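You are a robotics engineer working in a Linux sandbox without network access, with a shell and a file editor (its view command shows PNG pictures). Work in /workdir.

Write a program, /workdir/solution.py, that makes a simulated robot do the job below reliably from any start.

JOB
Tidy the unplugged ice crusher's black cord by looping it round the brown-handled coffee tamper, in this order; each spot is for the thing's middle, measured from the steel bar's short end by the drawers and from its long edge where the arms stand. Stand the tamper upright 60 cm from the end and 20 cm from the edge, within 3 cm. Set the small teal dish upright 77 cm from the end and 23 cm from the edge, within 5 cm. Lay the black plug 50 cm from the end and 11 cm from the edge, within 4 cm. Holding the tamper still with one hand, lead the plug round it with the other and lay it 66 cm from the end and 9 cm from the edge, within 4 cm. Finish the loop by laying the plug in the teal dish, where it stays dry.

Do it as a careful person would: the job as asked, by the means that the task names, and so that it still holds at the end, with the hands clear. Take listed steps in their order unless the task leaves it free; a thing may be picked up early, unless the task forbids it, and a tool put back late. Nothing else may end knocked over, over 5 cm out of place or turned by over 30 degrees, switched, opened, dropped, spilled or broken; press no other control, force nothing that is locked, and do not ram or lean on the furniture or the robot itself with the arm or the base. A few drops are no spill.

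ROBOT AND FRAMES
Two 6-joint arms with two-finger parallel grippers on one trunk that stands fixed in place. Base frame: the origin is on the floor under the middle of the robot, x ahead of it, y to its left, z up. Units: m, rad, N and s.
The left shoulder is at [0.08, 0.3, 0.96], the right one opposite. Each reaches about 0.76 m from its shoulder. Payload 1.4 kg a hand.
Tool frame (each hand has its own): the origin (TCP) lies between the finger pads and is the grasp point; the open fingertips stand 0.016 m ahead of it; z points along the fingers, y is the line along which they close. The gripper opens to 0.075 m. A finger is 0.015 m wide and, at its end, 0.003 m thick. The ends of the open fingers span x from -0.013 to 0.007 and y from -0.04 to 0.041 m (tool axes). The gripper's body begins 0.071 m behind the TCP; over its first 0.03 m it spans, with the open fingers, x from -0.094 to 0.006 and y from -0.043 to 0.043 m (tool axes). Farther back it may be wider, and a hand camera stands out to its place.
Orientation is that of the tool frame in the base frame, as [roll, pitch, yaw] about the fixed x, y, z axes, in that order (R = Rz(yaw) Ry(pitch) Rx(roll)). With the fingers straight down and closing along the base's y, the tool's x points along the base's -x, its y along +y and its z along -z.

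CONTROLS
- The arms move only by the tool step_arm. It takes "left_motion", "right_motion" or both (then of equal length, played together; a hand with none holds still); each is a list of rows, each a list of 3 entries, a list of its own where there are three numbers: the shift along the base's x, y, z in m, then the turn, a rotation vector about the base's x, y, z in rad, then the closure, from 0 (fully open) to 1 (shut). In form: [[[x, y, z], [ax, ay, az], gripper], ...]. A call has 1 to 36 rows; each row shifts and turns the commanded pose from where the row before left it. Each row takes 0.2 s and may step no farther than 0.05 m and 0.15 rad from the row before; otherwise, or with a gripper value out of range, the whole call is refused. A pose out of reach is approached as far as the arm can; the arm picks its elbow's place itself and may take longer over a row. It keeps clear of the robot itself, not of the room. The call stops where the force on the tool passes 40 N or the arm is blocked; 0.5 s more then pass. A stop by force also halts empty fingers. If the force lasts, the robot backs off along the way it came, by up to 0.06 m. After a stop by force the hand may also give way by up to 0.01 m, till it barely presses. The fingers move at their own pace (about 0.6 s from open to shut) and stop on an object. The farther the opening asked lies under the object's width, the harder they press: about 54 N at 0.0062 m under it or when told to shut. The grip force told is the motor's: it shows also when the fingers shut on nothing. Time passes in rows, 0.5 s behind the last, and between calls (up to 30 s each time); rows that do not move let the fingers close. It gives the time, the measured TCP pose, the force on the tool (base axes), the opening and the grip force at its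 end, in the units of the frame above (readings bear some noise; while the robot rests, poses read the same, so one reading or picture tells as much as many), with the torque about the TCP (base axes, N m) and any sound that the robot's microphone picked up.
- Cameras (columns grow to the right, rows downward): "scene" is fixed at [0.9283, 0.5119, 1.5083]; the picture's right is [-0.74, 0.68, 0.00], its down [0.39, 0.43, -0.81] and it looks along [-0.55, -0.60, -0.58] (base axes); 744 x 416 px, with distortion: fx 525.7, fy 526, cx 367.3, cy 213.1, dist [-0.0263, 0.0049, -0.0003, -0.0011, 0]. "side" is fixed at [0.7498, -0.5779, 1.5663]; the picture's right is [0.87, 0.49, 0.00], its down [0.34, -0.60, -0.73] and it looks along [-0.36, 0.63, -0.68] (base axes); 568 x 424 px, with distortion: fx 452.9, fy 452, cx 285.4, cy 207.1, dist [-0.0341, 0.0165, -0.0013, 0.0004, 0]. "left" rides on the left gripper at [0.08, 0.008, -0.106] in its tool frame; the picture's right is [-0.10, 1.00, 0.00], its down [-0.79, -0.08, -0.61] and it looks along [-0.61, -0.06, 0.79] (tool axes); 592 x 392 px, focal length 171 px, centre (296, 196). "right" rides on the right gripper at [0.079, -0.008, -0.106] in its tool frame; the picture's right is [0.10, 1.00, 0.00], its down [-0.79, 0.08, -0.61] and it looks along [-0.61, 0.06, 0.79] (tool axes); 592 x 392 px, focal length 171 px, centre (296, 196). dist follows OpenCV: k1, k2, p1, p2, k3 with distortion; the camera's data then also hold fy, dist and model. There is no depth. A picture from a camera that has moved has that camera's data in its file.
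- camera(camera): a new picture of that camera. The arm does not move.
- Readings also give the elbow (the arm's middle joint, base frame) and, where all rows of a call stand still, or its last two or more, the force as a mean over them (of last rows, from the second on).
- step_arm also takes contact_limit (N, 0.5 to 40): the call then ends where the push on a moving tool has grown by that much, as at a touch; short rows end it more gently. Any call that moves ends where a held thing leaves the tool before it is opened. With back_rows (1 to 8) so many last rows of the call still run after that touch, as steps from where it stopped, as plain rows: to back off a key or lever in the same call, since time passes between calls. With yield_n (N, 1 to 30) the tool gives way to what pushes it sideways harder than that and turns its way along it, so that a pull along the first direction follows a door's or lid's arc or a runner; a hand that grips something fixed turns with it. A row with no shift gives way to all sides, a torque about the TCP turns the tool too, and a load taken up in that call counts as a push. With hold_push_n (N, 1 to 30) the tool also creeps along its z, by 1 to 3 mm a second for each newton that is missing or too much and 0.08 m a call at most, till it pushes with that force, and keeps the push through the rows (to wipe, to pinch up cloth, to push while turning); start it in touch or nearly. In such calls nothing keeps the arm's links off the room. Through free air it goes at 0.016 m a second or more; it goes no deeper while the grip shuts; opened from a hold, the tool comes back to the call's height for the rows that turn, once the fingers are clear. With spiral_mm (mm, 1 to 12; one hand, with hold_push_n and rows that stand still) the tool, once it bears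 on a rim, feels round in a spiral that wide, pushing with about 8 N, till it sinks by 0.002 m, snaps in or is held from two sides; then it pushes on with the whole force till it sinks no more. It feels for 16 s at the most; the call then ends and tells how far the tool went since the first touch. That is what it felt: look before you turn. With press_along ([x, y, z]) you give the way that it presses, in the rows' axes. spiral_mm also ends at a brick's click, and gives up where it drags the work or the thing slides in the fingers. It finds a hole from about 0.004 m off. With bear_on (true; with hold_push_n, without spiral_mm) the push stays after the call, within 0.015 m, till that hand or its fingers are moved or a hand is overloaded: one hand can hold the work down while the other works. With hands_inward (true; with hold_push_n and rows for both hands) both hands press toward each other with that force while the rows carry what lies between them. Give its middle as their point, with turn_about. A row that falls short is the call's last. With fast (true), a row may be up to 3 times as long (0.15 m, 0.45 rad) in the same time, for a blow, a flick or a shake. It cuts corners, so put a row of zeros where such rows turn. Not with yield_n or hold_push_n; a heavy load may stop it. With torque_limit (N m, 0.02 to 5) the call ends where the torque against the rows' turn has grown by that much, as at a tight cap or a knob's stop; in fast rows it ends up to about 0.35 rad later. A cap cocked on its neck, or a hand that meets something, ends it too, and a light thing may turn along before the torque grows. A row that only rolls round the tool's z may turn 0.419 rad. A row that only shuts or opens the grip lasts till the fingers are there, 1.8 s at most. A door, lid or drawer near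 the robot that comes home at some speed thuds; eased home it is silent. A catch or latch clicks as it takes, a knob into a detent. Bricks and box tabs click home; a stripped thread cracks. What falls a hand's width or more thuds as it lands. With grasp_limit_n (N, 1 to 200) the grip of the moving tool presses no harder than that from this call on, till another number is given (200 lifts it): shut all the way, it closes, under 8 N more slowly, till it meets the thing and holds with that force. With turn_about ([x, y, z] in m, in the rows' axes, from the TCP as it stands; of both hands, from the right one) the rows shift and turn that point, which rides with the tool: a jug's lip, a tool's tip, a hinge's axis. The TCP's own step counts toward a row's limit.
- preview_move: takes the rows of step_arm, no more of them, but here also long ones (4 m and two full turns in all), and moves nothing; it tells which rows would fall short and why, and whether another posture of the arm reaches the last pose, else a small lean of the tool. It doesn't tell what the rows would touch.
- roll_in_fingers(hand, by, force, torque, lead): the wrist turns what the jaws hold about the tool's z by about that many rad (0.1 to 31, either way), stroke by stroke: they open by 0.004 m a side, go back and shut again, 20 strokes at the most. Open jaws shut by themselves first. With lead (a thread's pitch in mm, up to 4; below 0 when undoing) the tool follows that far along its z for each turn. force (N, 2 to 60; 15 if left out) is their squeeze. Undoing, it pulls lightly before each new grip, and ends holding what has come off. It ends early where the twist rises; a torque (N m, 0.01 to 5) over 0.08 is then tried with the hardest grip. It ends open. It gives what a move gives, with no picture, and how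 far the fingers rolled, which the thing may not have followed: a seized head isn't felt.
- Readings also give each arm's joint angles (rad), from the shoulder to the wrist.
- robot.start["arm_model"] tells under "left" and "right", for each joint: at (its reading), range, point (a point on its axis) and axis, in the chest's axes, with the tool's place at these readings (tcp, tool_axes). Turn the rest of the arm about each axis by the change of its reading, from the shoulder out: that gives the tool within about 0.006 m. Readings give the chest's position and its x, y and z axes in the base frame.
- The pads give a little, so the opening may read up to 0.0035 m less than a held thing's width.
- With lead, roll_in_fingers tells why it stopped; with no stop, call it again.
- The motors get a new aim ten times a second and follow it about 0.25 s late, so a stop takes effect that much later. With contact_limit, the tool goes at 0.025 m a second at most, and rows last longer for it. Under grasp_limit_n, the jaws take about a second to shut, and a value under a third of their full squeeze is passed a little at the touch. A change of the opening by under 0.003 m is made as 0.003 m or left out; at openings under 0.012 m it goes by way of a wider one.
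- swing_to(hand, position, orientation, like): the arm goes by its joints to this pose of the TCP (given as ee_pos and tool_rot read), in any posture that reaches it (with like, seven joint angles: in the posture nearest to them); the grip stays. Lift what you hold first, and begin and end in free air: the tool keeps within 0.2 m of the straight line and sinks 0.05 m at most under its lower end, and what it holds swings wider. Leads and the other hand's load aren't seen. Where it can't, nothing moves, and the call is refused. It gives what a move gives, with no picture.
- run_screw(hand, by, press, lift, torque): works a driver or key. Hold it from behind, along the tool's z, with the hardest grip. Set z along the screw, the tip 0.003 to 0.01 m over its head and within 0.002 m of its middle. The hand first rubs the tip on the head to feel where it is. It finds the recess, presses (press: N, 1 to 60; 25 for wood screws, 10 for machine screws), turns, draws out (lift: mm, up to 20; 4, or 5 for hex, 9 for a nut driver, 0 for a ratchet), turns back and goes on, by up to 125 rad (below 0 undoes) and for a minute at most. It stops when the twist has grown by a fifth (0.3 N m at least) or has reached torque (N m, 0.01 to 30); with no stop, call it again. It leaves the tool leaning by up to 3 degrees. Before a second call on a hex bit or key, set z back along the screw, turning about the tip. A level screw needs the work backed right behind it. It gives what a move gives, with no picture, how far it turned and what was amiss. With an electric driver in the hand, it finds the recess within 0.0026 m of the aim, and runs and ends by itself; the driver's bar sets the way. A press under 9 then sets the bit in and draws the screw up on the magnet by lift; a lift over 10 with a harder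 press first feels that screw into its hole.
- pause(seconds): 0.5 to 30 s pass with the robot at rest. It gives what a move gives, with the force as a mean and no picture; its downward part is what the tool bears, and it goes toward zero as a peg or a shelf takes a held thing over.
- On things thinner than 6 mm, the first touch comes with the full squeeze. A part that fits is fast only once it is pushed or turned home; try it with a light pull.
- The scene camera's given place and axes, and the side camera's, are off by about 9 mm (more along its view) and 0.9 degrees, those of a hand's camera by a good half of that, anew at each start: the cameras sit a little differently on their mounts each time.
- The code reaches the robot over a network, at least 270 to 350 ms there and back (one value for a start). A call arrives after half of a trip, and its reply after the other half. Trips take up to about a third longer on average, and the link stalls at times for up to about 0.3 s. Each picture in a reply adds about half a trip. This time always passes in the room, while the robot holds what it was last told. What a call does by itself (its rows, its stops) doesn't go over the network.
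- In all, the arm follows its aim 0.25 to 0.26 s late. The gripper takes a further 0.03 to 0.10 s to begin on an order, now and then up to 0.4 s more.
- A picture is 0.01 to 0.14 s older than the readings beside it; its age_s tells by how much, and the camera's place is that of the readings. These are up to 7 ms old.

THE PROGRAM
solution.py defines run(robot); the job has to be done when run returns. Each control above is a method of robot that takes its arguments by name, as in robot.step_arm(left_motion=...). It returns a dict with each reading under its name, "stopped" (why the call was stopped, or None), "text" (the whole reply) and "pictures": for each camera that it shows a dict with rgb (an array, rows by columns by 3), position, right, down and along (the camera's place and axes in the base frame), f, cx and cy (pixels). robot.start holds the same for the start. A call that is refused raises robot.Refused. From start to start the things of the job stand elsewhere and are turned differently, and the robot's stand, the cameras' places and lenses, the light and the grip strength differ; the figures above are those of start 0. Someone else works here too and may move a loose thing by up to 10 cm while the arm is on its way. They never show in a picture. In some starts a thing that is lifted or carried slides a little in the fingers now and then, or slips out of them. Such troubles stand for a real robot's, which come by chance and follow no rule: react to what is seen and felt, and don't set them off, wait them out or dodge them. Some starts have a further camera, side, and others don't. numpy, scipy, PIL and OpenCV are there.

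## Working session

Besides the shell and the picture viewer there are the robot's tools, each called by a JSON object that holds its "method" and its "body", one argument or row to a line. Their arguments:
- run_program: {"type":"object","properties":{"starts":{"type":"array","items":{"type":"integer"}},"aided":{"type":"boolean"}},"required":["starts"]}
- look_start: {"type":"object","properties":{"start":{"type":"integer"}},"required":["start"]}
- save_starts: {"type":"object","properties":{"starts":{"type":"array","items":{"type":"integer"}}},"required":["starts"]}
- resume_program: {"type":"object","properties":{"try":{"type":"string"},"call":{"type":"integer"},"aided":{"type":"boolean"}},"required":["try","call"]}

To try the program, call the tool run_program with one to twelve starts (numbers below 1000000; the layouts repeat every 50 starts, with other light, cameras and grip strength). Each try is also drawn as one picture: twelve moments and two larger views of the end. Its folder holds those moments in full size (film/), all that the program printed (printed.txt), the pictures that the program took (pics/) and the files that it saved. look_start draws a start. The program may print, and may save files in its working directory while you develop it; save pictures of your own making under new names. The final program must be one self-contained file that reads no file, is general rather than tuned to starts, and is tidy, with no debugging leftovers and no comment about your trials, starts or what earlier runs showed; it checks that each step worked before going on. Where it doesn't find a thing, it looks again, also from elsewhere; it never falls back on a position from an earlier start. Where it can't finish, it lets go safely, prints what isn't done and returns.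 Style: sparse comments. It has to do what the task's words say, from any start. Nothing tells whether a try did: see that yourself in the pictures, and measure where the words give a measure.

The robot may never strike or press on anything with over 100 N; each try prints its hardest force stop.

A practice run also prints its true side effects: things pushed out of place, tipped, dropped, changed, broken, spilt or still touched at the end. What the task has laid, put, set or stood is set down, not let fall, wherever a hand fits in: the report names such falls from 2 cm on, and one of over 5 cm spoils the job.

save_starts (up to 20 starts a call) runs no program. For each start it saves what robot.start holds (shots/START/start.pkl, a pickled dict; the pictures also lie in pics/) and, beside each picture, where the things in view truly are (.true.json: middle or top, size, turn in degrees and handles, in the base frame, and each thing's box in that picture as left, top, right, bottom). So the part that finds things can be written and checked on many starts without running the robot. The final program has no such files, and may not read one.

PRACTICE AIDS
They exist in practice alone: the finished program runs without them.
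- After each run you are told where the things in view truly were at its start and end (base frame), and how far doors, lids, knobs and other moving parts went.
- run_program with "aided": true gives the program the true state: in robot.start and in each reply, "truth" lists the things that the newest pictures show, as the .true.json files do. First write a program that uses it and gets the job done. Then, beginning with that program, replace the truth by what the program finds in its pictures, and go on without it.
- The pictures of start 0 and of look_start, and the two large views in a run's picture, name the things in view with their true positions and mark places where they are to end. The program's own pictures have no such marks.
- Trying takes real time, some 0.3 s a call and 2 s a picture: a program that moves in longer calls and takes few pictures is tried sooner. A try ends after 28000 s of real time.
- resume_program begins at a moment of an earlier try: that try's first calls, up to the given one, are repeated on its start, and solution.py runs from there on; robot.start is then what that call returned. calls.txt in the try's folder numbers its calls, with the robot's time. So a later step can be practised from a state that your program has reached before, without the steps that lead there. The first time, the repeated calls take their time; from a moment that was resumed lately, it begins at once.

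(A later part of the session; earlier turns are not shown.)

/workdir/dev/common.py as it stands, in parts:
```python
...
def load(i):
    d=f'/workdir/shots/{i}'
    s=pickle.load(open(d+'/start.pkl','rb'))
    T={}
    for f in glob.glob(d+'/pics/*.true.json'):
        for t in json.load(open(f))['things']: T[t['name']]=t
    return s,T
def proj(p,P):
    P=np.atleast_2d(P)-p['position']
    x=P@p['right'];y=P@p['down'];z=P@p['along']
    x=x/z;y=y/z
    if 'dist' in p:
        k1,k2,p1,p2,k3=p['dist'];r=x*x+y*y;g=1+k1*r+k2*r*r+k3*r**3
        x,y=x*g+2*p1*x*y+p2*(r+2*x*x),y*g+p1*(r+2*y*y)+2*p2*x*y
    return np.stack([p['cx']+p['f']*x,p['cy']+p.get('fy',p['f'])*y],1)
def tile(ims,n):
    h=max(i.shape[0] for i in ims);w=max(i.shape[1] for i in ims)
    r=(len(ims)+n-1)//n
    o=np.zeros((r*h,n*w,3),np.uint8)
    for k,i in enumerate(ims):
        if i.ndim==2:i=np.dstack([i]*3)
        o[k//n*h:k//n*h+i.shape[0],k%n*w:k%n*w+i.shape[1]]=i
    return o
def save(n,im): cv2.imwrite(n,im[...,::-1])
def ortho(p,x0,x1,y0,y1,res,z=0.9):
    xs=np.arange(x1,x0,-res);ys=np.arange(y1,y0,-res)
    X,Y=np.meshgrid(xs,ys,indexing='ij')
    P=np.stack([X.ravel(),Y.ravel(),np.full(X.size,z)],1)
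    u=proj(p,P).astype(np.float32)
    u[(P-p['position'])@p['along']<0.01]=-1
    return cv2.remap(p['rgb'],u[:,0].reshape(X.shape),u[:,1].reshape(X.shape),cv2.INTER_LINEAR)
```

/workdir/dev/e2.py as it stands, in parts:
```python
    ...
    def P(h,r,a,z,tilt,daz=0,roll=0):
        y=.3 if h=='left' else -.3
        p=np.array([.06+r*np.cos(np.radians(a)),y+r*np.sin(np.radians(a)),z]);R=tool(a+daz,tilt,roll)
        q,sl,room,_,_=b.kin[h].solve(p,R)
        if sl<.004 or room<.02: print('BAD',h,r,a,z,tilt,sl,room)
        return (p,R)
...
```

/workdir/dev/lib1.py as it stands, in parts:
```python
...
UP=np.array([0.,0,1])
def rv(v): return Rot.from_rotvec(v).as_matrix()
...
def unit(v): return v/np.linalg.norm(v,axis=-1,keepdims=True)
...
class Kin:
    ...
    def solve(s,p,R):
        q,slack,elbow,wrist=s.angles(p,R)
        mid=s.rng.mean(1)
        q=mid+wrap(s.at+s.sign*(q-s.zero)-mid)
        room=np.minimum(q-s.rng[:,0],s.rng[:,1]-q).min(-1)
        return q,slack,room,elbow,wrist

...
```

{"method": "run_program", "body": {
  "starts": [3,7,12],
  "aided": true
}}

```text
start 3: the program ran to its end; ended at 41 s after 30 calls; force stops 0; side effects: none; picture: runs/006_start3/film.png
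truly, at the start (base frame, m): coffee tamper middle [0.522, 0.104, 0.944], turned -60.0 degrees; steel bar top top [0.78, 0.5, 0.9], turned -90.0 degrees; olive dish middle [0.646, 0.31, 0.918], turned 173.0 degrees; ice crusher plug middle [0.616, -0.18, 0.919], turned 54.0 degrees; copper jigger middle [0.5, -0.35, 0.943], turned 90.0 degrees; teaspoon middle [0.492, -0.225, 0.692], turned -78.0 degrees; lid middle [0.512, 0.378, 0.711], turned -89.0 degrees; fork middle [0.504, -0.463, 0.696], turned -108.0 degrees; spoon drawer middle [0.623, -0.35, 0.722], slid to 0.0 (shut 0.0, open 0.46); juice carton middle [0.515, 0.288, 0.596], turned -92.0 degrees; ice crusher cord middle [0.646, -0.174, 0.93]; juice carton middle [0.512, 0.378, 0.596], turned -89.0 degrees; juice cupboard door middle [0.41, 0.189, 0.474], turned to 0.0 degrees (shut 0.0, open 105.0)
truly, at the end (base frame, m): coffee tamper middle [0.522, 0.104, 0.944], turned -60.0 degrees; steel bar top top [0.78, 0.5, 0.9], turned -90.0 degrees; olive dish middle [0.646, 0.31, 0.918], turned 173.0 degrees; ice crusher plug middle [0.616, -0.18, 0.919], turned 54.0 degrees; copper jigger middle [0.5, -0.35, 0.943], turned 90.0 degrees; ice crusher cord middle [0.646, -0.174, 0.93]; lid middle [0.512, 0.171, 0.711], turned -93.0 degrees; teaspoon middle [0.492, -0.225, 0.692], turned -78.0 degrees
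truly, parts that move: spoon drawer slides from 0 (shut) to 460 (open) mm: 0 at the start, 0 to 0 on the way, 0 at the end; juice cupboard door turns from 0 (shut) to 105 (open) degrees: 0 at the start, 0 to 0 on the way, 0 at the end; ice crusher hopper drawer slides from 0 (shut) to 170 (open) mm: 0 at the start, 0 to 0 on the way, 0 at the end
go left aim [0.31 0.3  1.08] err [-0.5  0.4 -3.1] [-0.1  0.8 -0. ] F [2.2, 0.1, 1.1] w 0.075 0.1 t 2.2
go right aim [ 0.31 -0.3   1.08] err [ 0.7  0.9 -2.5] [0.3 0.5 0.2] F [-1.0, 0.5, -3.6] w 0.075 0.0 t 2.2
go left aim [0.37  0.187 1.13 ] err [-1.6  1.   1.6] [-0.3 -0.8  0.6] F [-5.2, 2.9, -7.2] w 0.075 0.1 t 4.1
go right aim [ 0.39 -0.3   1.13] err [-1.2 -0.3  1.9] [-0.2 -0.5 -0.1] F [-1.9, 0.8, -2.6] w 0.075 0.0 t 4.1
go left aim [0.372 0.12  1.04 ] err [2.7 0.2 1.9] [-0.3 -0.4 -0.1] F [-3.2, 1.8, -3.2] w 0.075 0.1 t 7.4
go right aim [ 0.398 -0.423  1.04 ] err [0.6 1.2 1.2] [ 0.  -0.5  0.1] F [-3.0, 2.4, -1.7] w 0.075 0.1 t 7.4
go left aim [0.424 0.09  1.15 ] err [-0.4 -0.7 -4.1] [ 1.1  0.9 -0.1] F [2.4, -1.7, 2.4] w 0.075 0.1 t 10.8
go right aim [ 0.404 -0.541  1.15 ] err [ 1.  -1.7 -9.5] [ 0.8  1.9 -0. ] F [-2.0, 1.9, -4.6] w 0.075 0.0 t 10.8
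go left aim [0.514 0.178 1.04 ] err [-3.2 -2.2  5.4] [-0.6 -1.  -0.7] F [-5.0, 1.2, -3.2] w 0.075 0.0 t 14.6
go right aim [ 0.508 -0.339  1.06 ] err [-1.  -1.9 11.3] [-0.3 -2.  -0.8] F [-1.3, 0.3, -0.8] w 0.075 0.0 t 14.6
go left aim [0.466 0.191 1.05 ] err [ 3.1  1.2 -5.2] [-0.2  0.4  0.7] F [-0.6, 1.4, -1.4] w 0.075 0.1 t 19.0
go right aim [ 0.48 -0.3   1.05] err [ 0.8  1.1 -5.3] [-0.1  0.4  0.9] F [5.4, 0.3, 1.9] w 0.075 0.2 t 19.0
go left aim [0.446 0.196 1.05 ] err [-2.  -0.3 -0.4] [ 0.8  1.1 -0.8] F [3.1, -0.9, 2.8] w 0.075 0.1 t 25.8
go right aim [ 0.46 -0.3   1.05] err [-0.1  0.3  0.4] [ 0.7  1.4 -0.9] F [5.4, 1.7, 2.7] w 0.075 0.0 t 25.8
go left aim [0.486 0.002 1.04 ] err [1.  3.1 6.8] [-1.2  0.3  0.6] F [-2.0, 1.2, -0.2] w 0.075 0.0 t 30.9
go right aim [ 0.405 -0.361  1.08 ] err [ 1.   1.1 -1.8] [-1.   0.8  0.2] F [2.3, 0.4, -0.6] w 0.075 0.0 t 30.9
go left aim [0.41 0.3  1.08] err [ 0.  -4.5 -5. ] [-0.3  0.5 -1.1] F [-1.4, -0.2, -2.0] w 0.075 0.0 t 35.1
go right aim [ 0.53  -0.129  1.04 ] err [-4.5 -3.   7.1] [ 0.7 -0.1 -0.4] F [-5.5, -2.0, -2.1] w 0.075 0.0 t 35.1
go left aim [0.37  0.187 1.13 ] err [ 1.8  1.6 -3.2] [0.  0.5 0.7] F [1.1, 0.0, -2.3] w 0.075 0.1 t 38.7
go right aim [ 0.39 -0.3   1.13] err [ 5.4  3.5 -7.4] [-0.4  0.4  0.3] F [0.2, 1.2, -2.5] w 0.075 0.0 t 38.7

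start 7: the program ran to its end; ended at 40 s after 30 calls; force stops 0; side effects: none; picture: runs/006_start7/film.png
truly, at the start (base frame, m): coffee tamper middle [0.481, -0.041, 0.944], turned 29.0 degrees; steel bar top top [0.73, 0.4, 0.9], turned -90.0 degrees; olive dish middle [0.603, 0.257, 0.918], turned 42.0 degrees; ice crusher plug middle [0.6, -0.27, 0.921], turned 125.0 degrees; copper jigger middle [0.45, -0.45, 0.943], turned 90.0 degrees; juice carton middle [0.462, 0.278, 0.596], turned -89.0 degrees; spoon drawer middle [0.573, -0.45, 0.722], slid to 0.0 (shut 0.0, open 0.46); ice crusher cord middle [0.634, -0.154, 0.913]; ice maker flap middle [0.341, 0.615, 0.671], turned to -0.0 degrees (shut 0.0, open 95.0)
truly, at the end (base frame, m): coffee tamper middle [0.481, -0.041, 0.944], turned 29.0 degrees; steel bar top top [0.73, 0.4, 0.9], turned -90.0 degrees; olive dish middle [0.603, 0.257, 0.918], turned 42.0 degrees; ice crusher plug middle [0.6, -0.27, 0.921], turned 125.0 degrees; copper jigger middle [0.45, -0.45, 0.943], turned 90.0 degrees; ice crusher cord middle [0.634, -0.154, 0.913]; ice crusher middle [0.795, -0.15, 1.06], turned 90.0 degrees
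truly, parts that move: spoon drawer slides from 0 (shut) to 460 (open) mm: 0 at the start, 0 to 0 on the way, 0 at the end; ice maker flap turns from 0 (shut) to 95 (open) degrees: -0 at the start, -0 to -0 on the way, -0 at the end; ice crusher hopper drawer slides from 0 (shut) to 170 (open) mm: 0 at the start, 0 to 0 on the way, 0 at the end; ice crusher switch turns from 0 (shut) to 44 (open) degrees: -0 at the start, -0 to -0 on the way, -0 at the end
go left aim [0.31 0.3  1.08] err [ 1.1  1.8 -3.9] [0.3 0.4 0.1] F [0.5, 0.7, -1.7] w 0.075 0.0 t 2.1
go right aim [ 0.31 -0.3   1.08] err [-1.3  0.6 -4.9] [-0.2  0.6  0.1] F [1.1, -1.9, 0.7] w 0.075 0.0 t 2.1
go left aim [0.37  0.187 1.13 ] err [-0.7 -0.8  5.4] [-0.7 -0.4  0.5] F [-2.0, 2.1, -3.9] w 0.075 0.0 t 4.0
go right aim [ 0.39 -0.3   1.13] err [1.5 0.6 4.8] [ 0.1 -0.8  0.1] F [-2.2, 0.3, -3.7] w 0.075 0.1 t 4.0
go left aim [0.372 0.12  1.04 ] err [ 0.   1.7 -0.8] [ 0.2 -0.1 -0.2] F [-5.8, 4.5, -5.6] w 0.075 0.0 t 7.1
go right aim [ 0.398 -0.423  1.04 ] err [-1.3  0.8  0.6] [ 0.1 -0.2  0.1] F [-6.2, 2.1, -4.1] w 0.075 0.0 t 7.1
go left aim [0.424 0.09  1.15 ] err [ 0.4 -0.6 -7.3] [ 0.8  1.4 -0.3] F [0.4, 0.5, -1.3] w 0.075 0.1 t 10.2
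go right aim [ 0.404 -0.541  1.15 ] err [ 1.5  0.  -8.7] [ 0.8  1.6 -0.2] F [-1.0, 1.3, -4.3] w 0.075 0.1 t 10.2
go left aim [0.514 0.178 1.04 ] err [-3.1 -3.5 10.4] [-0.2 -1.5 -0.6] F [0.7, -1.2, 0.8] w 0.075 0.1 t 13.9
go right aim [ 0.508 -0.339  1.06 ] err [-1.6 -3.7 10.5] [-0.  -2.  -0.8] F [-9.5, 1.4, -6.5] w 0.075 0.2 t 13.9
go left aim [0.466 0.191 1.05 ] err [ 4.4  1.9 -6. ] [-0.5  0.3  0.8] F [7.3, -2.3, 4.6] w 0.075 0.0 t 18.4
go right aim [ 0.48 -0.3   1.05] err [ 2.2  1.4 -6.5] [0.2 0.4 1. ] F [3.1, 0.0, 2.1] w 0.075 0.0 t 18.4
go left aim [0.446 0.196 1.05 ] err [-1.3  0.2  0.4] [ 0.8  1.  -0.7] F [3.3, -0.5, 1.8] w 0.075 0.0 t 25.1
go right aim [ 0.46 -0.3   1.05] err [ 0.5 -1.2  1.4] [ 0.4  1.3 -0.4] F [6.2, 0.9, 3.9] w 0.075 0.0 t 25.1
go left aim [0.486 0.002 1.04 ] err [-1.3  5.   4.7] [-0.8  0.3  0.6] F [-7.3, 4.3, -3.6] w 0.075 0.1 t 30.0
go right aim [ 0.405 -0.361  1.08 ] err [ 1.5  1.2 -1. ] [-0.9  0.6  0.2] F [0.4, 0.4, -1.9] w 0.075 0.2 t 30.0
go left aim [0.41 0.3  1.08] err [ 2.5 -3.9 -7.4] [-0.4  0.8 -1.2] F [-1.7, 0.6, -2.2] w 0.075 0.0 t 34.1
go right aim [ 0.53  -0.129  1.04 ] err [-3.7 -3.9  6.1] [ 0.4 -0.4 -0.9] F [-3.5, -2.4, -2.7] w 0.075 0.0 t 34.1
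go left aim [0.37  0.187 1.13 ] err [ 0.9 -0.6  1.4] [-0.3 -0.   0.4] F [-0.6, 1.9, -3.8] w 0.075 0.1 t 37.6
go right aim [ 0.39 -0.3   1.13] err [ 3.5  4.3 -6.2] [0.  0.4 0.4] F [0.4, 1.5, -2.2] w 0.075 0.0 t 37.6

start 12: the program ran to its end; ended at 40 s after 30 calls; force stops 0; side effects: none; picture: runs/006_start12/film.png
truly, at the start (base frame, m): coffee tamper middle [0.49, -0.011, 0.944], turned -141.0 degrees; steel bar top top [0.78, 0.45, 0.9], turned -90.0 degrees; olive dish middle [0.618, 0.172, 0.918], turned -47.0 degrees; ice crusher plug middle [0.659, -0.305, 0.919], turned 83.0 degrees; copper jigger middle [0.5, -0.4, 0.943], turned 90.0 degrees; juice carton middle [0.512, 0.328, 0.596], turned -89.0 degrees; spoon drawer middle [0.623, -0.4, 0.722], slid to 0.0 (shut 0.0, open 0.46); juice carton middle [0.515, 0.238, 0.596], turned -92.0 degrees; ice crusher cord middle [0.703, -0.234, 0.953]; juice carton middle [0.512, 0.121, 0.596], turned -93.0 degrees; ice maker flap middle [0.391, 0.665, 0.671], turned to -0.0 degrees (shut 0.0, open 95.0)
truly, at the end (base frame, m): coffee tamper middle [0.49, -0.011, 0.944], turned -141.0 degrees; steel bar top top [0.78, 0.45, 0.9], turned -90.0 degrees; olive dish middle [0.618, 0.172, 0.918], turned -47.0 degrees; ice crusher plug middle [0.659, -0.305, 0.919], turned 83.0 degrees; copper jigger middle [0.5, -0.4, 0.943], turned 90.0 degrees; ice crusher cord middle [0.703, -0.234, 0.953]; teaspoon middle [0.492, -0.275, 0.692], turned -78.0 degrees
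truly, parts that move: spoon drawer slides from 0 (shut) to 460 (open) mm: 0 at the start, 0 to 0 on the way, 0 at the end; ice maker flap turns from 0 (shut) to 95 (open) degrees: -0 at the start, -0 to -0 on the way, -0 at the end; ice crusher hopper drawer slides from 0 (shut) to 170 (open) mm: 0 at the start, 0 to 0 on the way, 0 at the end
go left aim [0.31 0.3  1.08] err [ 1.7  0.3 -0.7] [-0.1  0.1 -0.2] F [1.1, -0.1, 0.1] w 0.0749 0.0 t 2.1
go right aim [ 0.31 -0.3   1.08] err [ 0.3 -2.3 -4.2] [-0.1  0.5 -0.2] F [3.2, -0.6, 1.0] w 0.0749 0.0 t 2.1
go left aim [0.37  0.187 1.13 ] err [-4.4  1.4 -1.2] [-0.2  0.4  0.3] F [-4.3, 1.5, -5.6] w 0.0749 0.0 t 4.0
go right aim [ 0.39 -0.3   1.13] err [1.3 1.4 3.8] [ 0.  -0.6  0.1] F [1.7, -0.3, 1.3] w 0.0749 0.0 t 4.0
go left aim [0.372 0.12  1.04 ] err [ 1.7 -1.3  5.7] [ 0.3 -0.7  0.2] F [-2.5, 0.8, -2.5] w 0.0749 0.1 t 7.0
go right aim [ 0.398 -0.423  1.04 ] err [-0.6  4.5  0. ] [ 0.1 -0.3  0.5] F [-2.6, 0.8, -2.5] w 0.0749 0.0 t 7.0
go left aim [0.424 0.09  1.15 ] err [ -1.6  -0.9 -10.5] [ 0.2  1.2 -0.3] F [1.0, -1.3, -0.9] w 0.0749 0.0 t 10.1
go right aim [ 0.404 -0.541  1.15 ] err [-1.2 -4.7 -2.1] [ 0.2  0.9 -0.3] F [5.1, -2.2, 6.2] w 0.0749 0.1 t 10.1
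go left aim [0.514 0.178 1.04 ] err [-1.4  0.3  8. ] [-0.1 -0.9 -0.3] F [-2.9, 1.5, -1.9] w 0.0749 0.0 t 13.9
go right aim [ 0.508 -0.339  1.06 ] err [ 0.7 -1.8  4.3] [ 0.1 -1.  -0.8] F [-9.0, 0.0, -6.7] w 0.0749 0.1 t 13.9
go left aim [0.466 0.191 1.05 ] err [ 5.9  0.1 -2.4] [-0.7  0.   0.2] F [5.5, -2.4, 2.6] w 0.0749 0.1 t 18.2
go right aim [ 0.48 -0.3   1.05] err [ 1.2  3.3 -6. ] [0.2 0.5 1. ] F [8.2, -1.1, 4.3] w 0.0749 0.1 t 18.2
go left aim [0.446 0.196 1.05 ] err [-1.8 -2.2 -0.9] [ 0.6  0.8 -1. ] F [3.6, -0.5, 2.6] w 0.0749 0.0 t 24.9
go right aim [ 0.46 -0.3   1.05] err [-0.5 -1.8  0.9] [ 0.7  1.7 -1. ] F [5.2, -0.8, 3.2] w 0.0749 0.1 t 24.9
go left aim [0.486 0.002 1.04 ] err [-0.8  5.9  3.2] [-0.8  0.6  0.4] F [-6.4, 3.5, -4.9] w 0.0749 0.1 t 29.8
go right aim [ 0.405 -0.361  1.08 ] err [ 0.6  0.9 -0.9] [-1.4  1.1  0.6] F [0.5, 0.6, -3.0] w 0.0749 0.1 t 29.8
go left aim [0.41 0.3  1.08] err [ 1.9 -5.1 -6.7] [-0.2  0.5 -1.1] F [3.7, -0.3, 2.3] w 0.0749 0.1 t 33.9
go right aim [ 0.53  -0.129  1.04 ] err [-5.3 -2.4  7. ] [ 0.7 -0.4 -1.1] F [-4.7, -2.4, -1.5] w 0.0749 0.1 t 33.9
go left aim [0.37  0.187 1.13 ] err [0.7 1.1 3.2] [-0.   0.2  0.4] F [-0.1, 1.0, -1.5] w 0.0749 0.0 t 37.4
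go right aim [ 0.39 -0.3   1.13] err [ 5.5  4.7 -7.1] [0.1 0.4 0.8] F [-1.1, 1.9, -5.3] w 0.0749 0.1 t 37.4
```

```bash
cd /workdir; cat >> dev/common.py <<'E'
def views(run,cams=('left','right')):
    out=[]
    for d in sorted(glob.glob(f'/workdir/runs/{run}*')):
        L=pickle.load(open(d+'/log.pkl','rb')); T={}
        for e in L:
            for t in e[1].get('truth') or []: T.setdefault(t['name'],t)
        for k,e in enumerate(L):
            r=e[1]
            T=dict(T)
            for t in r.get('truth') or []: T[t['name']]=t
            for c,p in r['pictures'].items():
                if c in cams: out.append(dict(run=os.path.basename(d),k=k,tag=e[0],cam=c,pic=p,T=T,last=e[2]))
    return out
PROF={'coffee tamper':[(0,.0275),(.010,.0275),(.012,.012),(.03,.010),(.065,.0165),(.075,.0165),(.088,.011)],
 'olive dish':[(0,.028),(.037,.045)],'copper jigger':[(0,.019),(.032,.008),(.086,.023)]}
def draw(p,T,sc=1,im=None,EX=.36,EY=1.14):
    if im is None: im=cv2.resize(p['rgb'],None,fx=sc,fy=sc,interpolation=cv2.INTER_CUBIC)
    def line(P,col):
        ok=(P-p['position'])@p['along']>.02
        if ok.sum()<2: return
        u=(proj(p,P[ok])+.5)*sc-.5
        cv2.polylines(im,[np.round(np.clip(u,-5000,5000)*16).astype(np.int32)],False,col,1,cv2.LINE_AA,4)
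    a=np.linspace(0,2*np.pi,40)
    for n,pr in PROF.items():
        if n in T:
            c=T[n]['centre']
            for z,r in (pr[0],pr[-1]): line(np.stack([c[0]+r*np.cos(a),c[1]+r*np.sin(a),0*a+z+.9],1),(0,255,0))
    c=np.array(T['steel bar top']['top']);t=np.linspace(0,1,50)[:,None]
    line(c+[-EX,-EY,0]+t*[0,2,0],(0,255,255));line(c+[-EX,-EY,0]+t*[2*EX,0,0],(0,255,255));line(c+[EX,-EY,0]+t*[0,2,0],(0,255,255))
    if 'ice crusher plug' in T:
        q=np.array(T['ice crusher plug']['centre']);line(q+(t-.5)*[0,0,.043],(255,0,255))
    return im
E
cat > dev/ov.py <<'E'
import sys; sys.path.insert(0,'/workdir/dev')
from common import *
V=views('006_start7')
ims=[draw(v['pic'],v['T'],1.25)[::-1,::-1][60:] for v in [V[i] for i in(2,3,4,5,9,7,10,13)]]
save('/workdir/view/m.png',tile(ims,2))
E
python3 dev/ov.py
```

```text
(no output)
```

View /workdir/view/m.png

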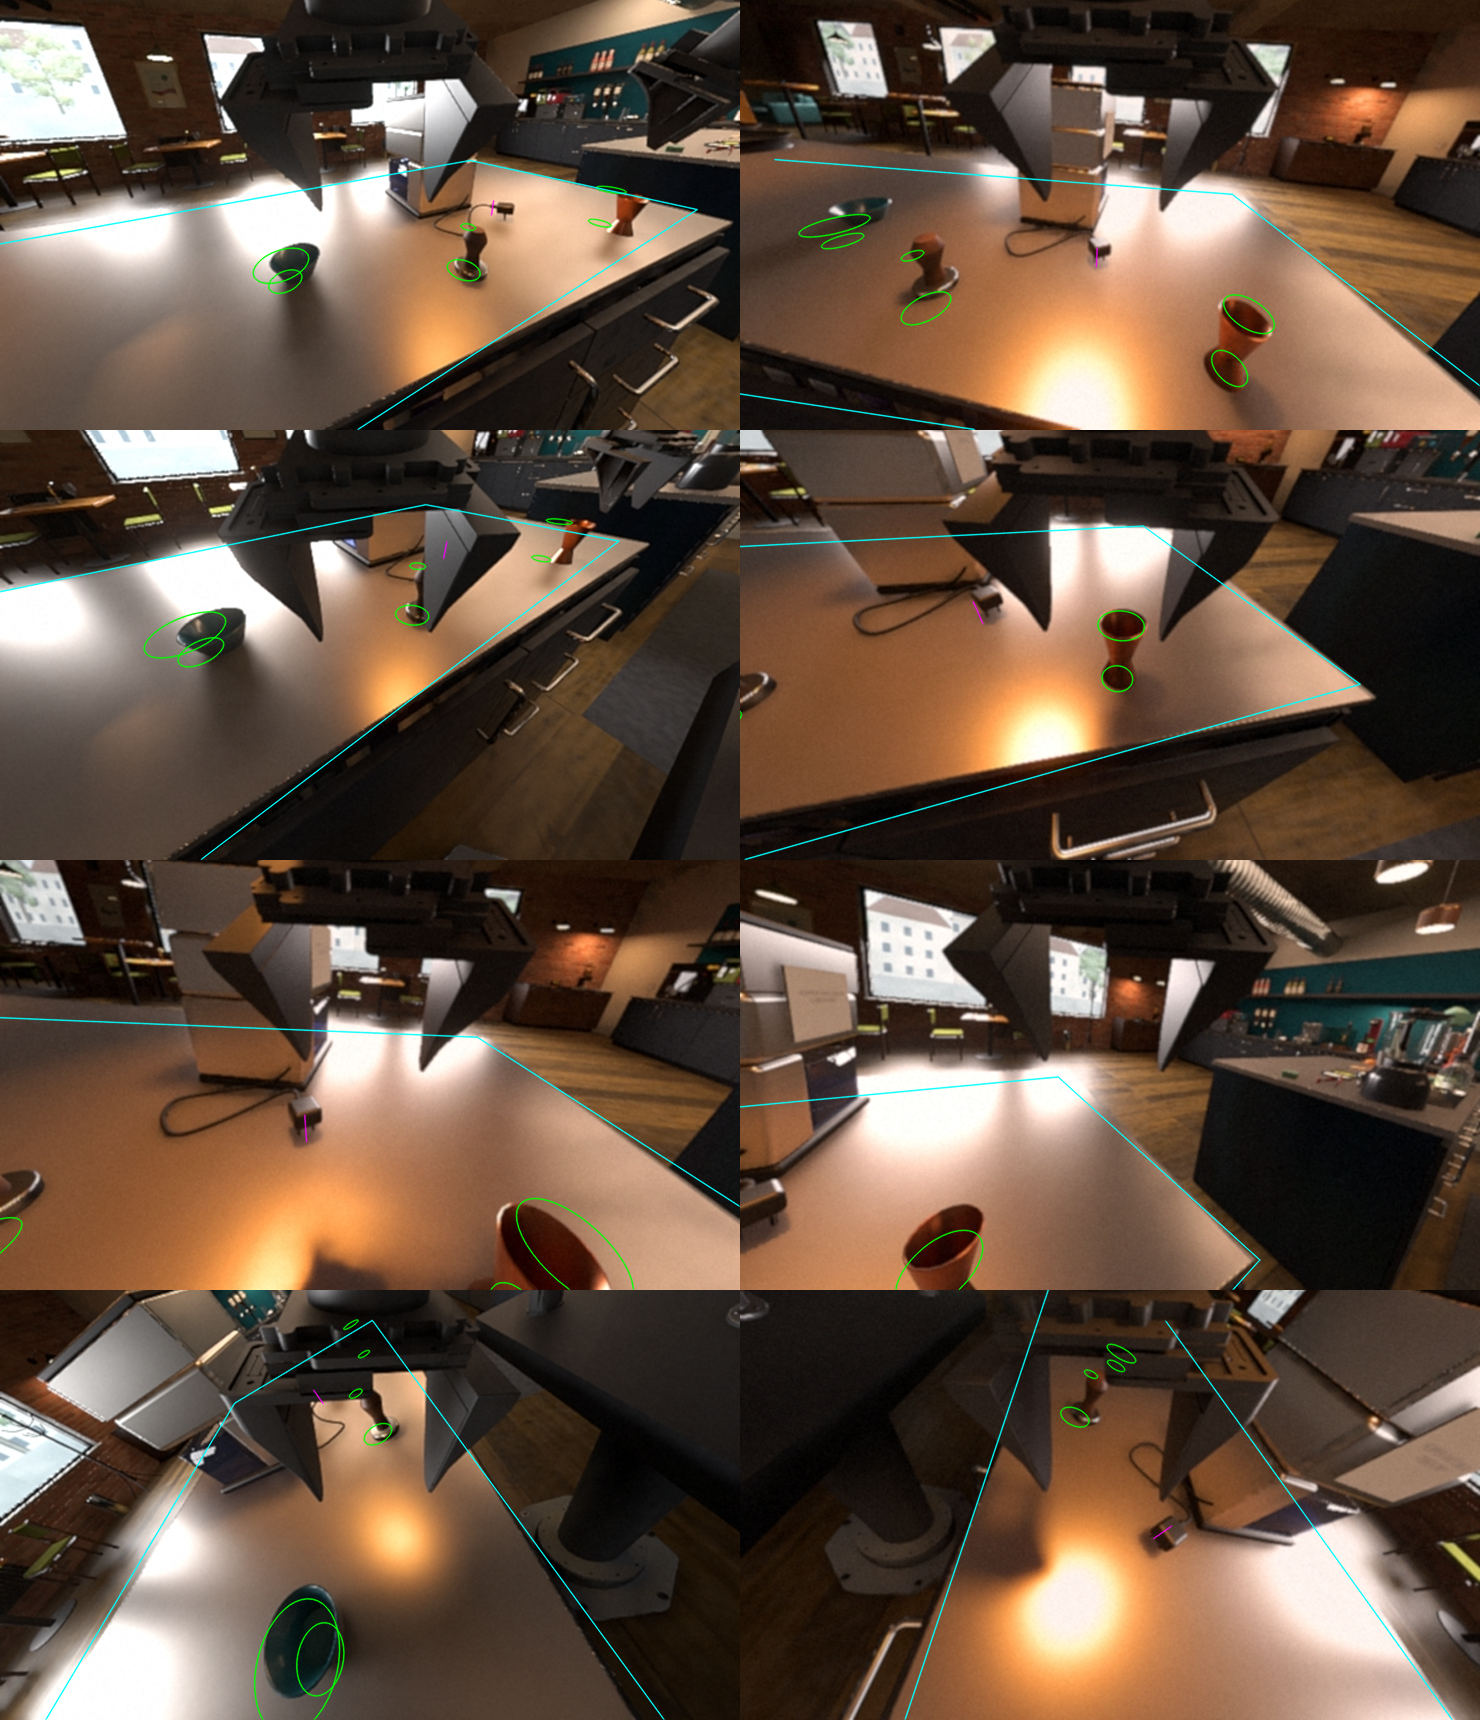

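```bash
cd /workdir; cat > dev/manh.py <<'E'
import sys; sys.path.insert(0,'/workdir/dev')
from common import *
from lib1 import *
import time
def hand_mask(shape):
    m=np.zeros(shape[:2],np.uint8)
    cv2.fillPoly(m,[np.array([(255,168),(150,268),(150,300),(215,392),(385,392),(448,300),(448,268),(340,168),(325,250),(270,250)])],1)
    return m>0
def rays(p,uv):
    K=np.array([[p['f'],0,p['cx']],[0,p.get('fy',p['f']),p['cy']],[0,0,1]])
    n=cv2.undistortPoints(np.asarray(uv,float).reshape(-1,1,2),K,np.array(p.get('dist',np.zeros(5)),float)).reshape(-1,2)
    return unit(n[:,:1]*p['right']+n[:,1:]*p['down']+p['along'])
def segments(p,hand):
    g=cv2.cvtColor(p['rgb'],cv2.COLOR_RGB2GRAY).astype(np.float32)
    g=(255*((g+4)/259)**.6).astype(np.uint8)
    s=cv2.createLineSegmentDetector().detect(g)[0].reshape(-1,2,2)
    L=np.linalg.norm(s[:,0]-s[:,1],axis=1)
    ok=L>10
    if hand:
        m=hand_mask(g.shape); mid=s.mean(1).astype(int)
        ok&=~m[np.clip(mid[:,1],0,g.shape[0]-1),np.clip(mid[:,0],0,g.shape[1]-1)]
    return s[ok],L[ok]
def level(p,hand,sig=np.radians(3.5),dbg=False):
    s,L=segments(p,hand)
    a,b=rays(p,s[:,0]),rays(p,s[:,1])
    n=unit(np.cross(a,b)); mid=unit(a+b)
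    lever=np.sqrt(np.maximum(1-mid**2,.02))
    w=np.minimum(L,80)
    tol=np.maximum(.35/L,.004)[:,None]*lever+.002
    g=np.linspace(-2.6,2.6,15)*sig
    G=np.stack(np.meshgrid(g,g,g),-1).reshape(-1,3)
    def score(G,extra):
        N=np.einsum('gij,nj->gni',rv(G),n)
        e=(N**2/(tol**2+extra**2)).min(-1)
        return (np.exp(-.5*e)@w)-8*(G**2).sum(1)/sig**2
    sc=score(G,.25*sig)
    best=None
    for d in G[np.argsort(-sc)[:6]]:
        for extra in np.geomspace(.3*sig,.001,10):
            N=n@rv(d).T; t2=tol**2+extra**2
            k=(N**2/t2).argmin(1); i=np.arange(len(n))
            r=N[i,k]; J=np.cross(N,np.eye(3)[k]); W=1/t2[i,k]/(1+r**2/t2[i,k]/2)**2
            H=J.T@(J*W[:,None])+np.eye(3)/sig**2
            d=d-np.linalg.solve(H,J.T@(W*r)+d/sig**2)
        v=score(d[None],.002)[0]
        if best is None or v>best[0]: best=(v,d,np.sqrt(np.diag(np.linalg.inv(H))),k,r**2/t2[i,k]<4)
    q=dict(p);R=rv(best[1])
    for k in('right','down','along'): q[k]=R@p[k]
    q['d']=best[1];q['sd']=best[2]
    if dbg: q['seg']=(s,best[3],best[4])
    return q
if __name__=='__main__':
    V=views('006_start')
    for v in V:
        t=time.time();q=level(v['pic'],True,dbg=True);v['q']=q
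        R=Rot.from_euler('xyz',v['last'][v['cam']+'_tool_rot']).as_matrix()
        if v['cam']=='right' and '12' not in v['run']: print(v['run'],v['k'],v['cam'],np.degrees(q['d']).round(1),'tool',np.degrees(q['d']@R).round(1),np.degrees(q['sd']).round(2),len(q['seg'][0]),q['seg'][2].sum(),round(time.time()-t,2))
    V=[v for v in V if v['run']=='006_start7']
    ims=[]
    for v in [V[i] for i in(2,3,4,5,9,13)]:
        im=draw(v['q'],v['T'],1.25)
        for s,k,ok in zip(*v['q']['seg']):
            if ok: cv2.line(im,tuple((s[0]*1.25).astype(int)),tuple((s[1]*1.25).astype(int)),[(255,0,0),(255,255,0),(80,80,255)][k],1)
        ims.append(im[::-1,::-1][60:])
    save('/workdir/view/m.png',tile(ims,2))
E
python3 dev/manh.py
```

```text
006_start3 0 right [2.2 0.3 2.8] tool [-2.2  0.3 -2.8] [0.1  0.12 0.11] 182 121 0.08
006_start3 4 right [0.1 0.6 3.3] tool [-1.9  0.6 -2.7] [0.13 0.1  0.13] 269 156 0.12
006_start3 7 right [ 1.7 -0.1  3.4] tool [-2.4  0.5 -2.8] [0.1  0.09 0.12] 240 145 0.11
006_start3 10 right [0.2 0.8 3.5] tool [-2.2  0.7 -2.7] [0.11 0.09 0.11] 260 143 0.11
006_start3 13 right [0.3 0.8 3.5] tool [-2.   0.8 -2.9] [0.11 0.12 0.22] 244 135 0.09
006_start3 16 right [ 0.4 -0.2  3.4] tool [-0.5  1.7 -3. ] [0.11 0.19 0.1 ] 197 116 0.08
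006_start3 19 right [0.4 1.  2.9] tool [-1.3 -1.3 -2.5] [0.1  0.11 0.15] 232 124 0.09
006_start3 22 right [0.7 0.4 3.6] tool [-2.1  0.4 -3. ] [0.11 0.11 0.12] 256 148 0.1
006_start3 25 right [-0.7  0.5  3. ] tool [-1.5  0.8 -2.6] [0.1  0.14 0.15] 218 102 0.09
006_start3 28 right [0.  0.6 3.3] tool [-1.8  0.6 -2.8] [0.11 0.1  0.13] 273 152 0.1
006_start7 0 right [0.4 0.8 4.2] tool [-0.4  0.8 -4.2] [0.12 0.14 0.12] 147 93 0.07
006_start7 4 right [-2.1  0.9  3.7] tool [-0.4  1.  -4.2] [0.12 0.12 0.21] 194 92 0.09
006_start7 7 right [0.  1.  4.4] tool [-0.8  0.9 -4.3] [0.12 0.1  0.13] 176 96 0.07
006_start7 10 right [-1.3  2.1  2.5] tool [-0.2  0.9 -3.4] [0.12 0.1  0.15] 230 100 0.09
006_start7 13 right [-1.9  1.5  3.6] tool [-0.2  1.3 -4.1] [0.11 0.14 0.24] 206 90 0.08
006_start7 16 right [-1.3  1.4  4.5] tool [ 1.3  1.  -4.6] [0.13 0.26 0.15] 145 65 0.07
006_start7 19 right [-1.2  0.6  3.6] tool [-0.6 -0.2 -3.8] [0.12 0.16 0.17] 155 71 0.07
006_start7 22 right [-1.1  1.4  4.2] tool [-0.6  1.1 -4.4] [0.12 0.14 0.18] 200 99 0.08
006_start7 25 right [-2.9  0.3  3.3] tool [-0.2  1.3 -4.2] [0.12 0.15 0.32] 209 91 0.09
006_start7 28 right [-2.   1.1  3.9] tool [-0.5  1.1 -4.4] [0.14 0.12 0.2 ] 206 101 0.09
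```

View /workdir/view/m.png

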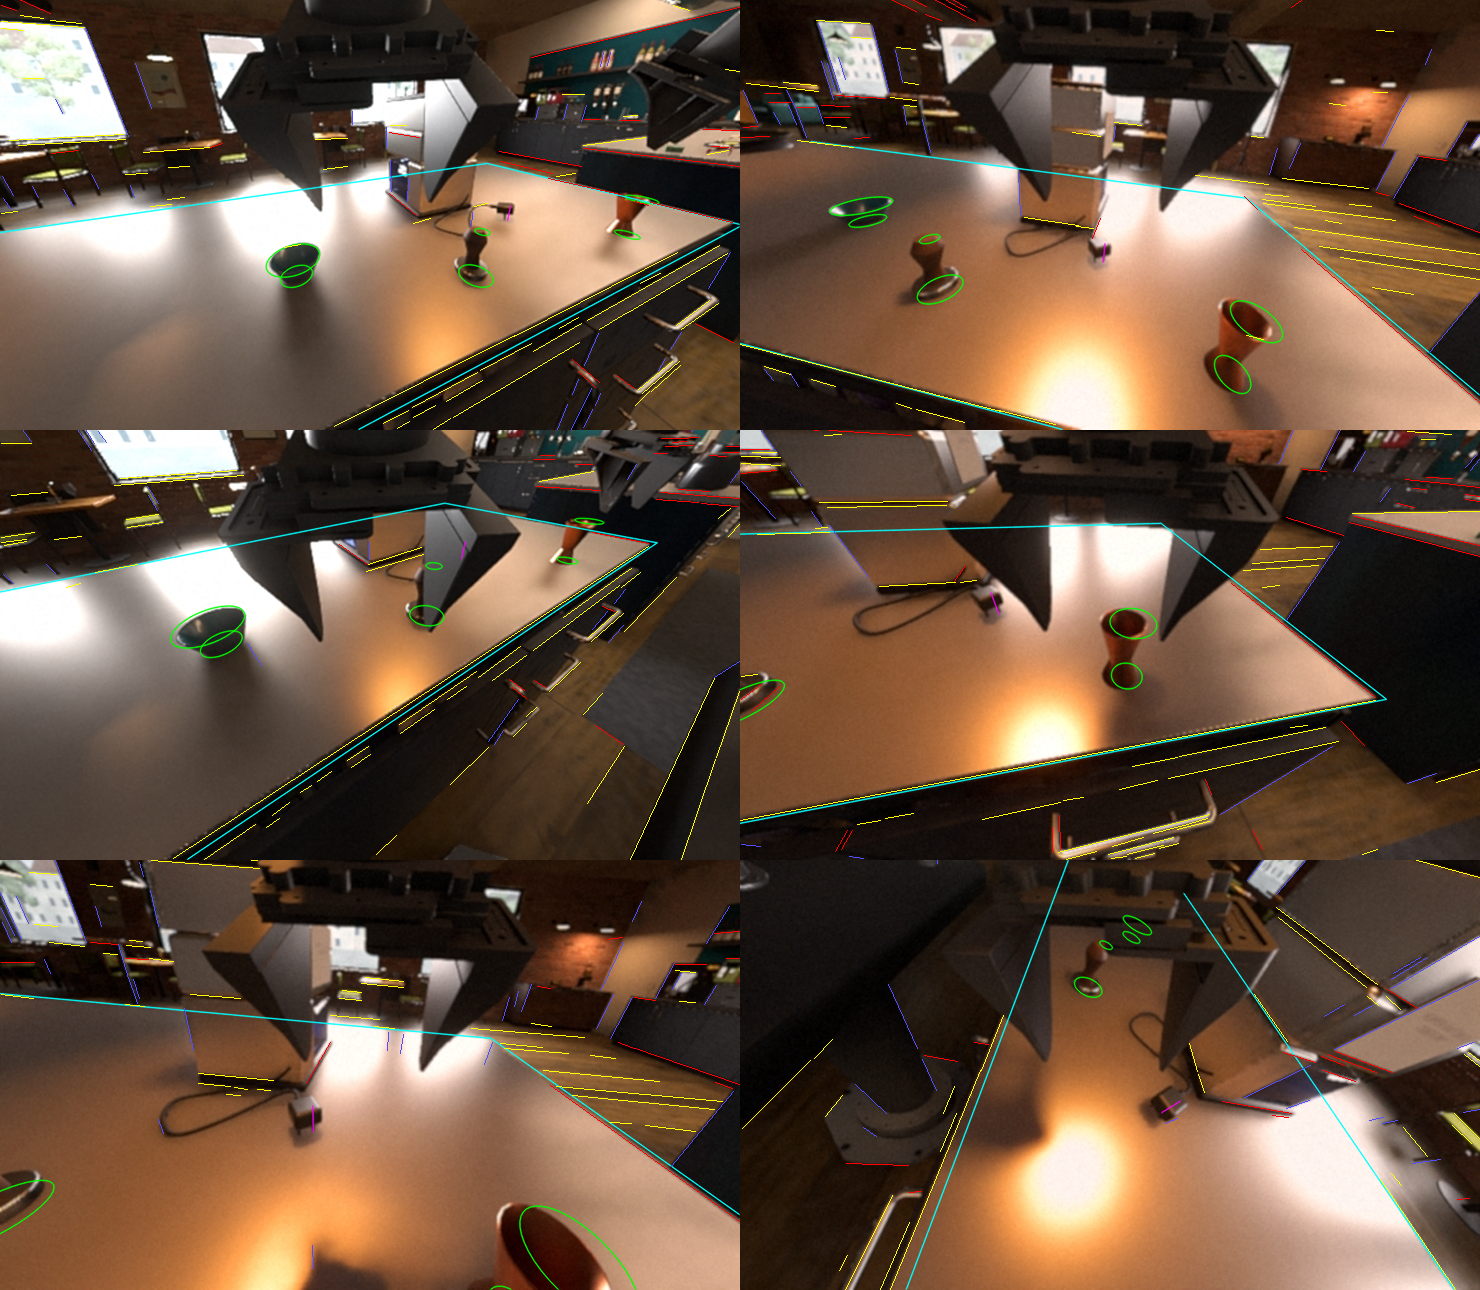

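```bash
cd /workdir; cat > dev/prof.py <<'E'
import sys; sys.path.insert(0,'/workdir/dev')
from manh import *
V=views('006_start')
def fix(v):
    q=level(v['pic'],True)
    R=Rot.from_euler('xyz',v['last'][v['cam']+'_tool_rot']).as_matrix()
    W=np.array(v['last'][v['cam']+'_ee_pos'])+R@[-.044,0,-.166]
    q['position']=W+rv(q['d'])@(q['position']-W)
    return q
def bill(q,c,res=.0004,half=.06,z0=.88,z1=1.0):
    d=unit((c-q['position'])*[1,1,0]);l=np.cross(d,UP)
    a,z=np.meshgrid(np.arange(-half,half,res),np.arange(z1,z0,-res))
    P=c*[1,1,0]+a[...,None]*l+z[...,None]*UP
    u=proj(q,P.reshape(-1,3)).astype(np.float32)
    im=cv2.remap(q['rgb'],u[:,0].reshape(a.shape),u[:,1].reshape(a.shape),cv2.INTER_CUBIC)
    im=(255*(im/255.)**.6).astype(np.uint8)
    for k in range(0,im.shape[0],25):
        im[k,:6]=255;im[-6:,k]=255
    return im
if __name__=='__main__':
  ims=[]
  for v in V: v['q']=fix(v)
  for n in('coffee tamper','olive dish','ice crusher plug','copper jigger'):
    C=[]
    for v in V:
        c=np.array(v['T'][n]['centre']);q=v['q'];u=proj(q,c)[0]
        if (c-q['position'])@q['along']>0 and 30<u[0]<560 and 30<u[1]<360 and not hand_mask((392,592))[int(u[1]),int(u[0])]:
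            C.append(((c-q['position'])@q['along'],v))
    C.sort(key=lambda a:a[0])
    for d,v in C[:5]:
        c=np.array(v['T'][n]['centre']);im=bill(v['q'],c);e=v['q']['position']-c
        cv2.putText(im,f"D{np.hypot(*e[:2]):.2f} H{v['q']['position'][2]-.9:.2f}",(5,20),0,.5,(255,255,0),1);ims.append(im)
  save('/workdir/view/m.png',tile(ims,5))
E
python3 dev/prof.py
```

```text
(no output)
```

View /workdir/view/m.png

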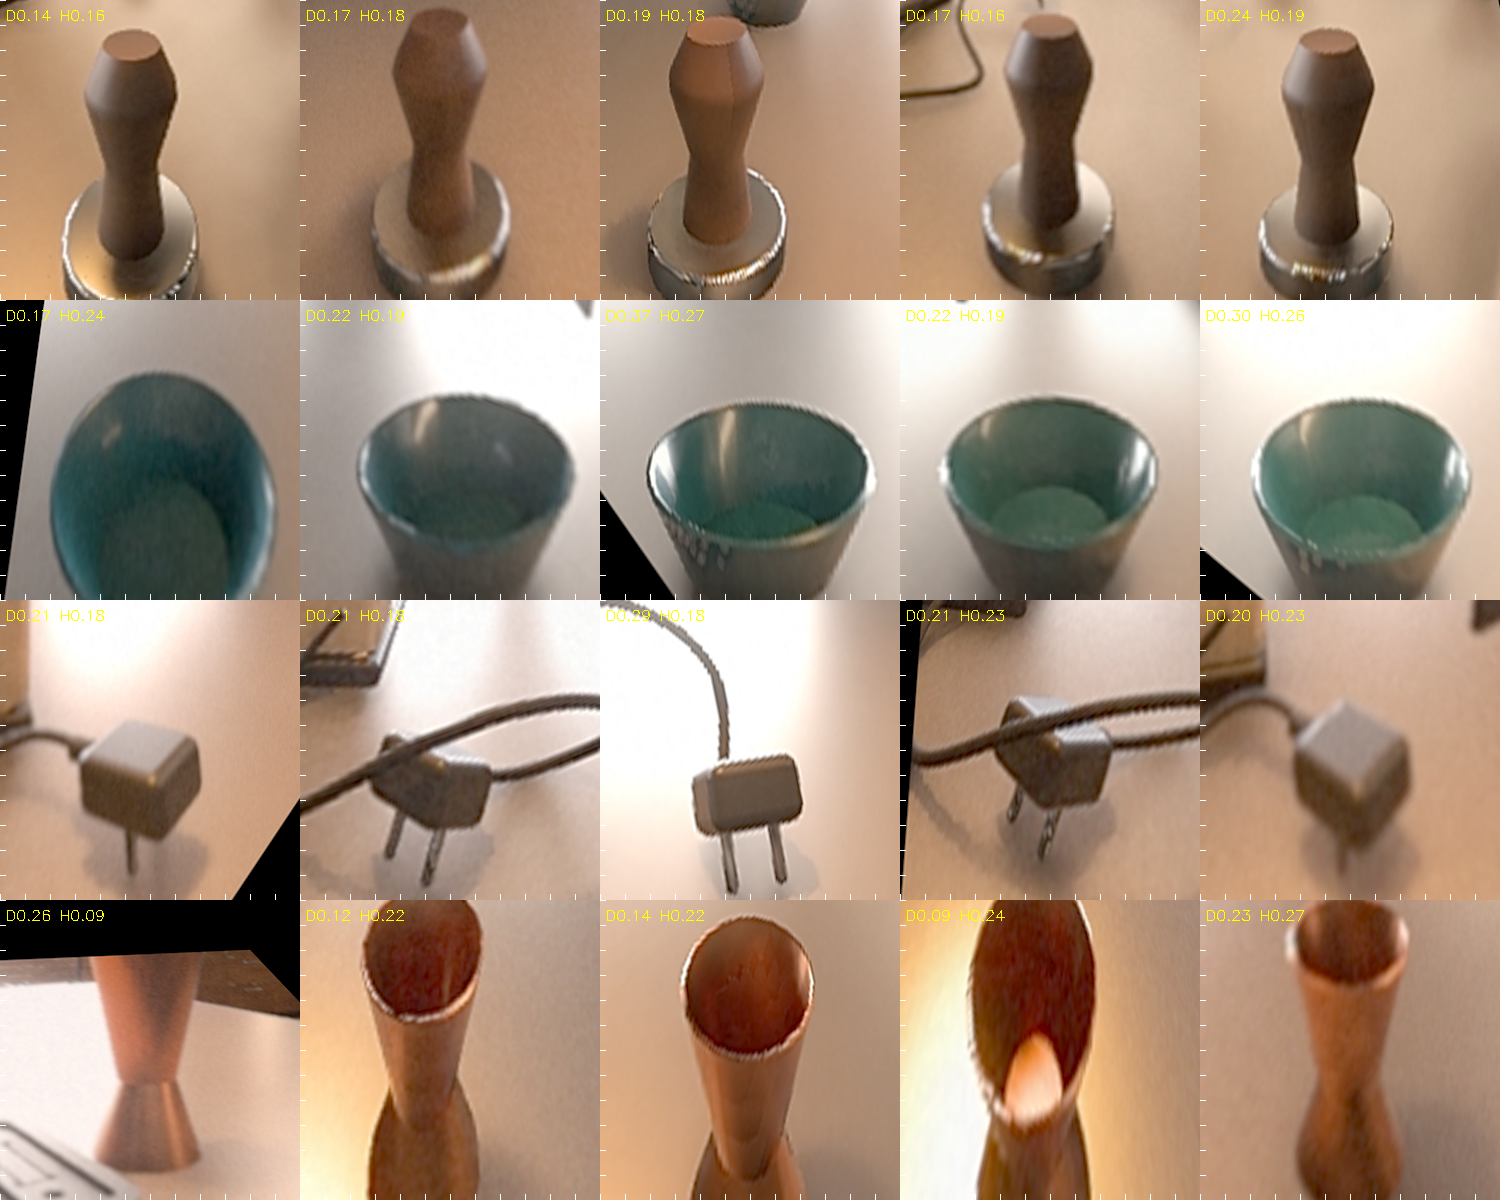

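```bash
cd /workdir; cat > dev/cords.py <<'E'
import sys; sys.path.insert(0,'/workdir/dev')
from manh import *
ims=[]
for i in range(50):
    s,T=load(i); c=np.array(T['steel bar top']['top']); e,n=c[0]-.38,c[1]-1.14
    best=max((s['pictures'][k] for k in('scene','side')),key=lambda p:(p['position'][0]<e+.42)*2+(p['position'][1]<0)*.5+unit(p['position']-[e+.2,n+.5,.9])[2])
    q=level(best,False,np.radians(1))
    res=.0022;x1=e+.40;y1=n+.75
    im=ortho(q,e,x1,n+.22,y1,res,z=.915)
    im=(255*(im/255.)**.7).astype(np.uint8)
    cv2.circle(im,(int((y1-n-.6)/res),int((x1-e-.2)/res)),12,(0,255,0),1)
    cv2.putText(im,f"{i} {T['ice crusher plug']['yaw']-90:.0f}",(3,14),0,.5,(255,255,0),1)
    ims.append(im)
save('/workdir/view/m.png',tile(ims,7))
E
python3 dev/cords.py
```

```text
(no output)
```

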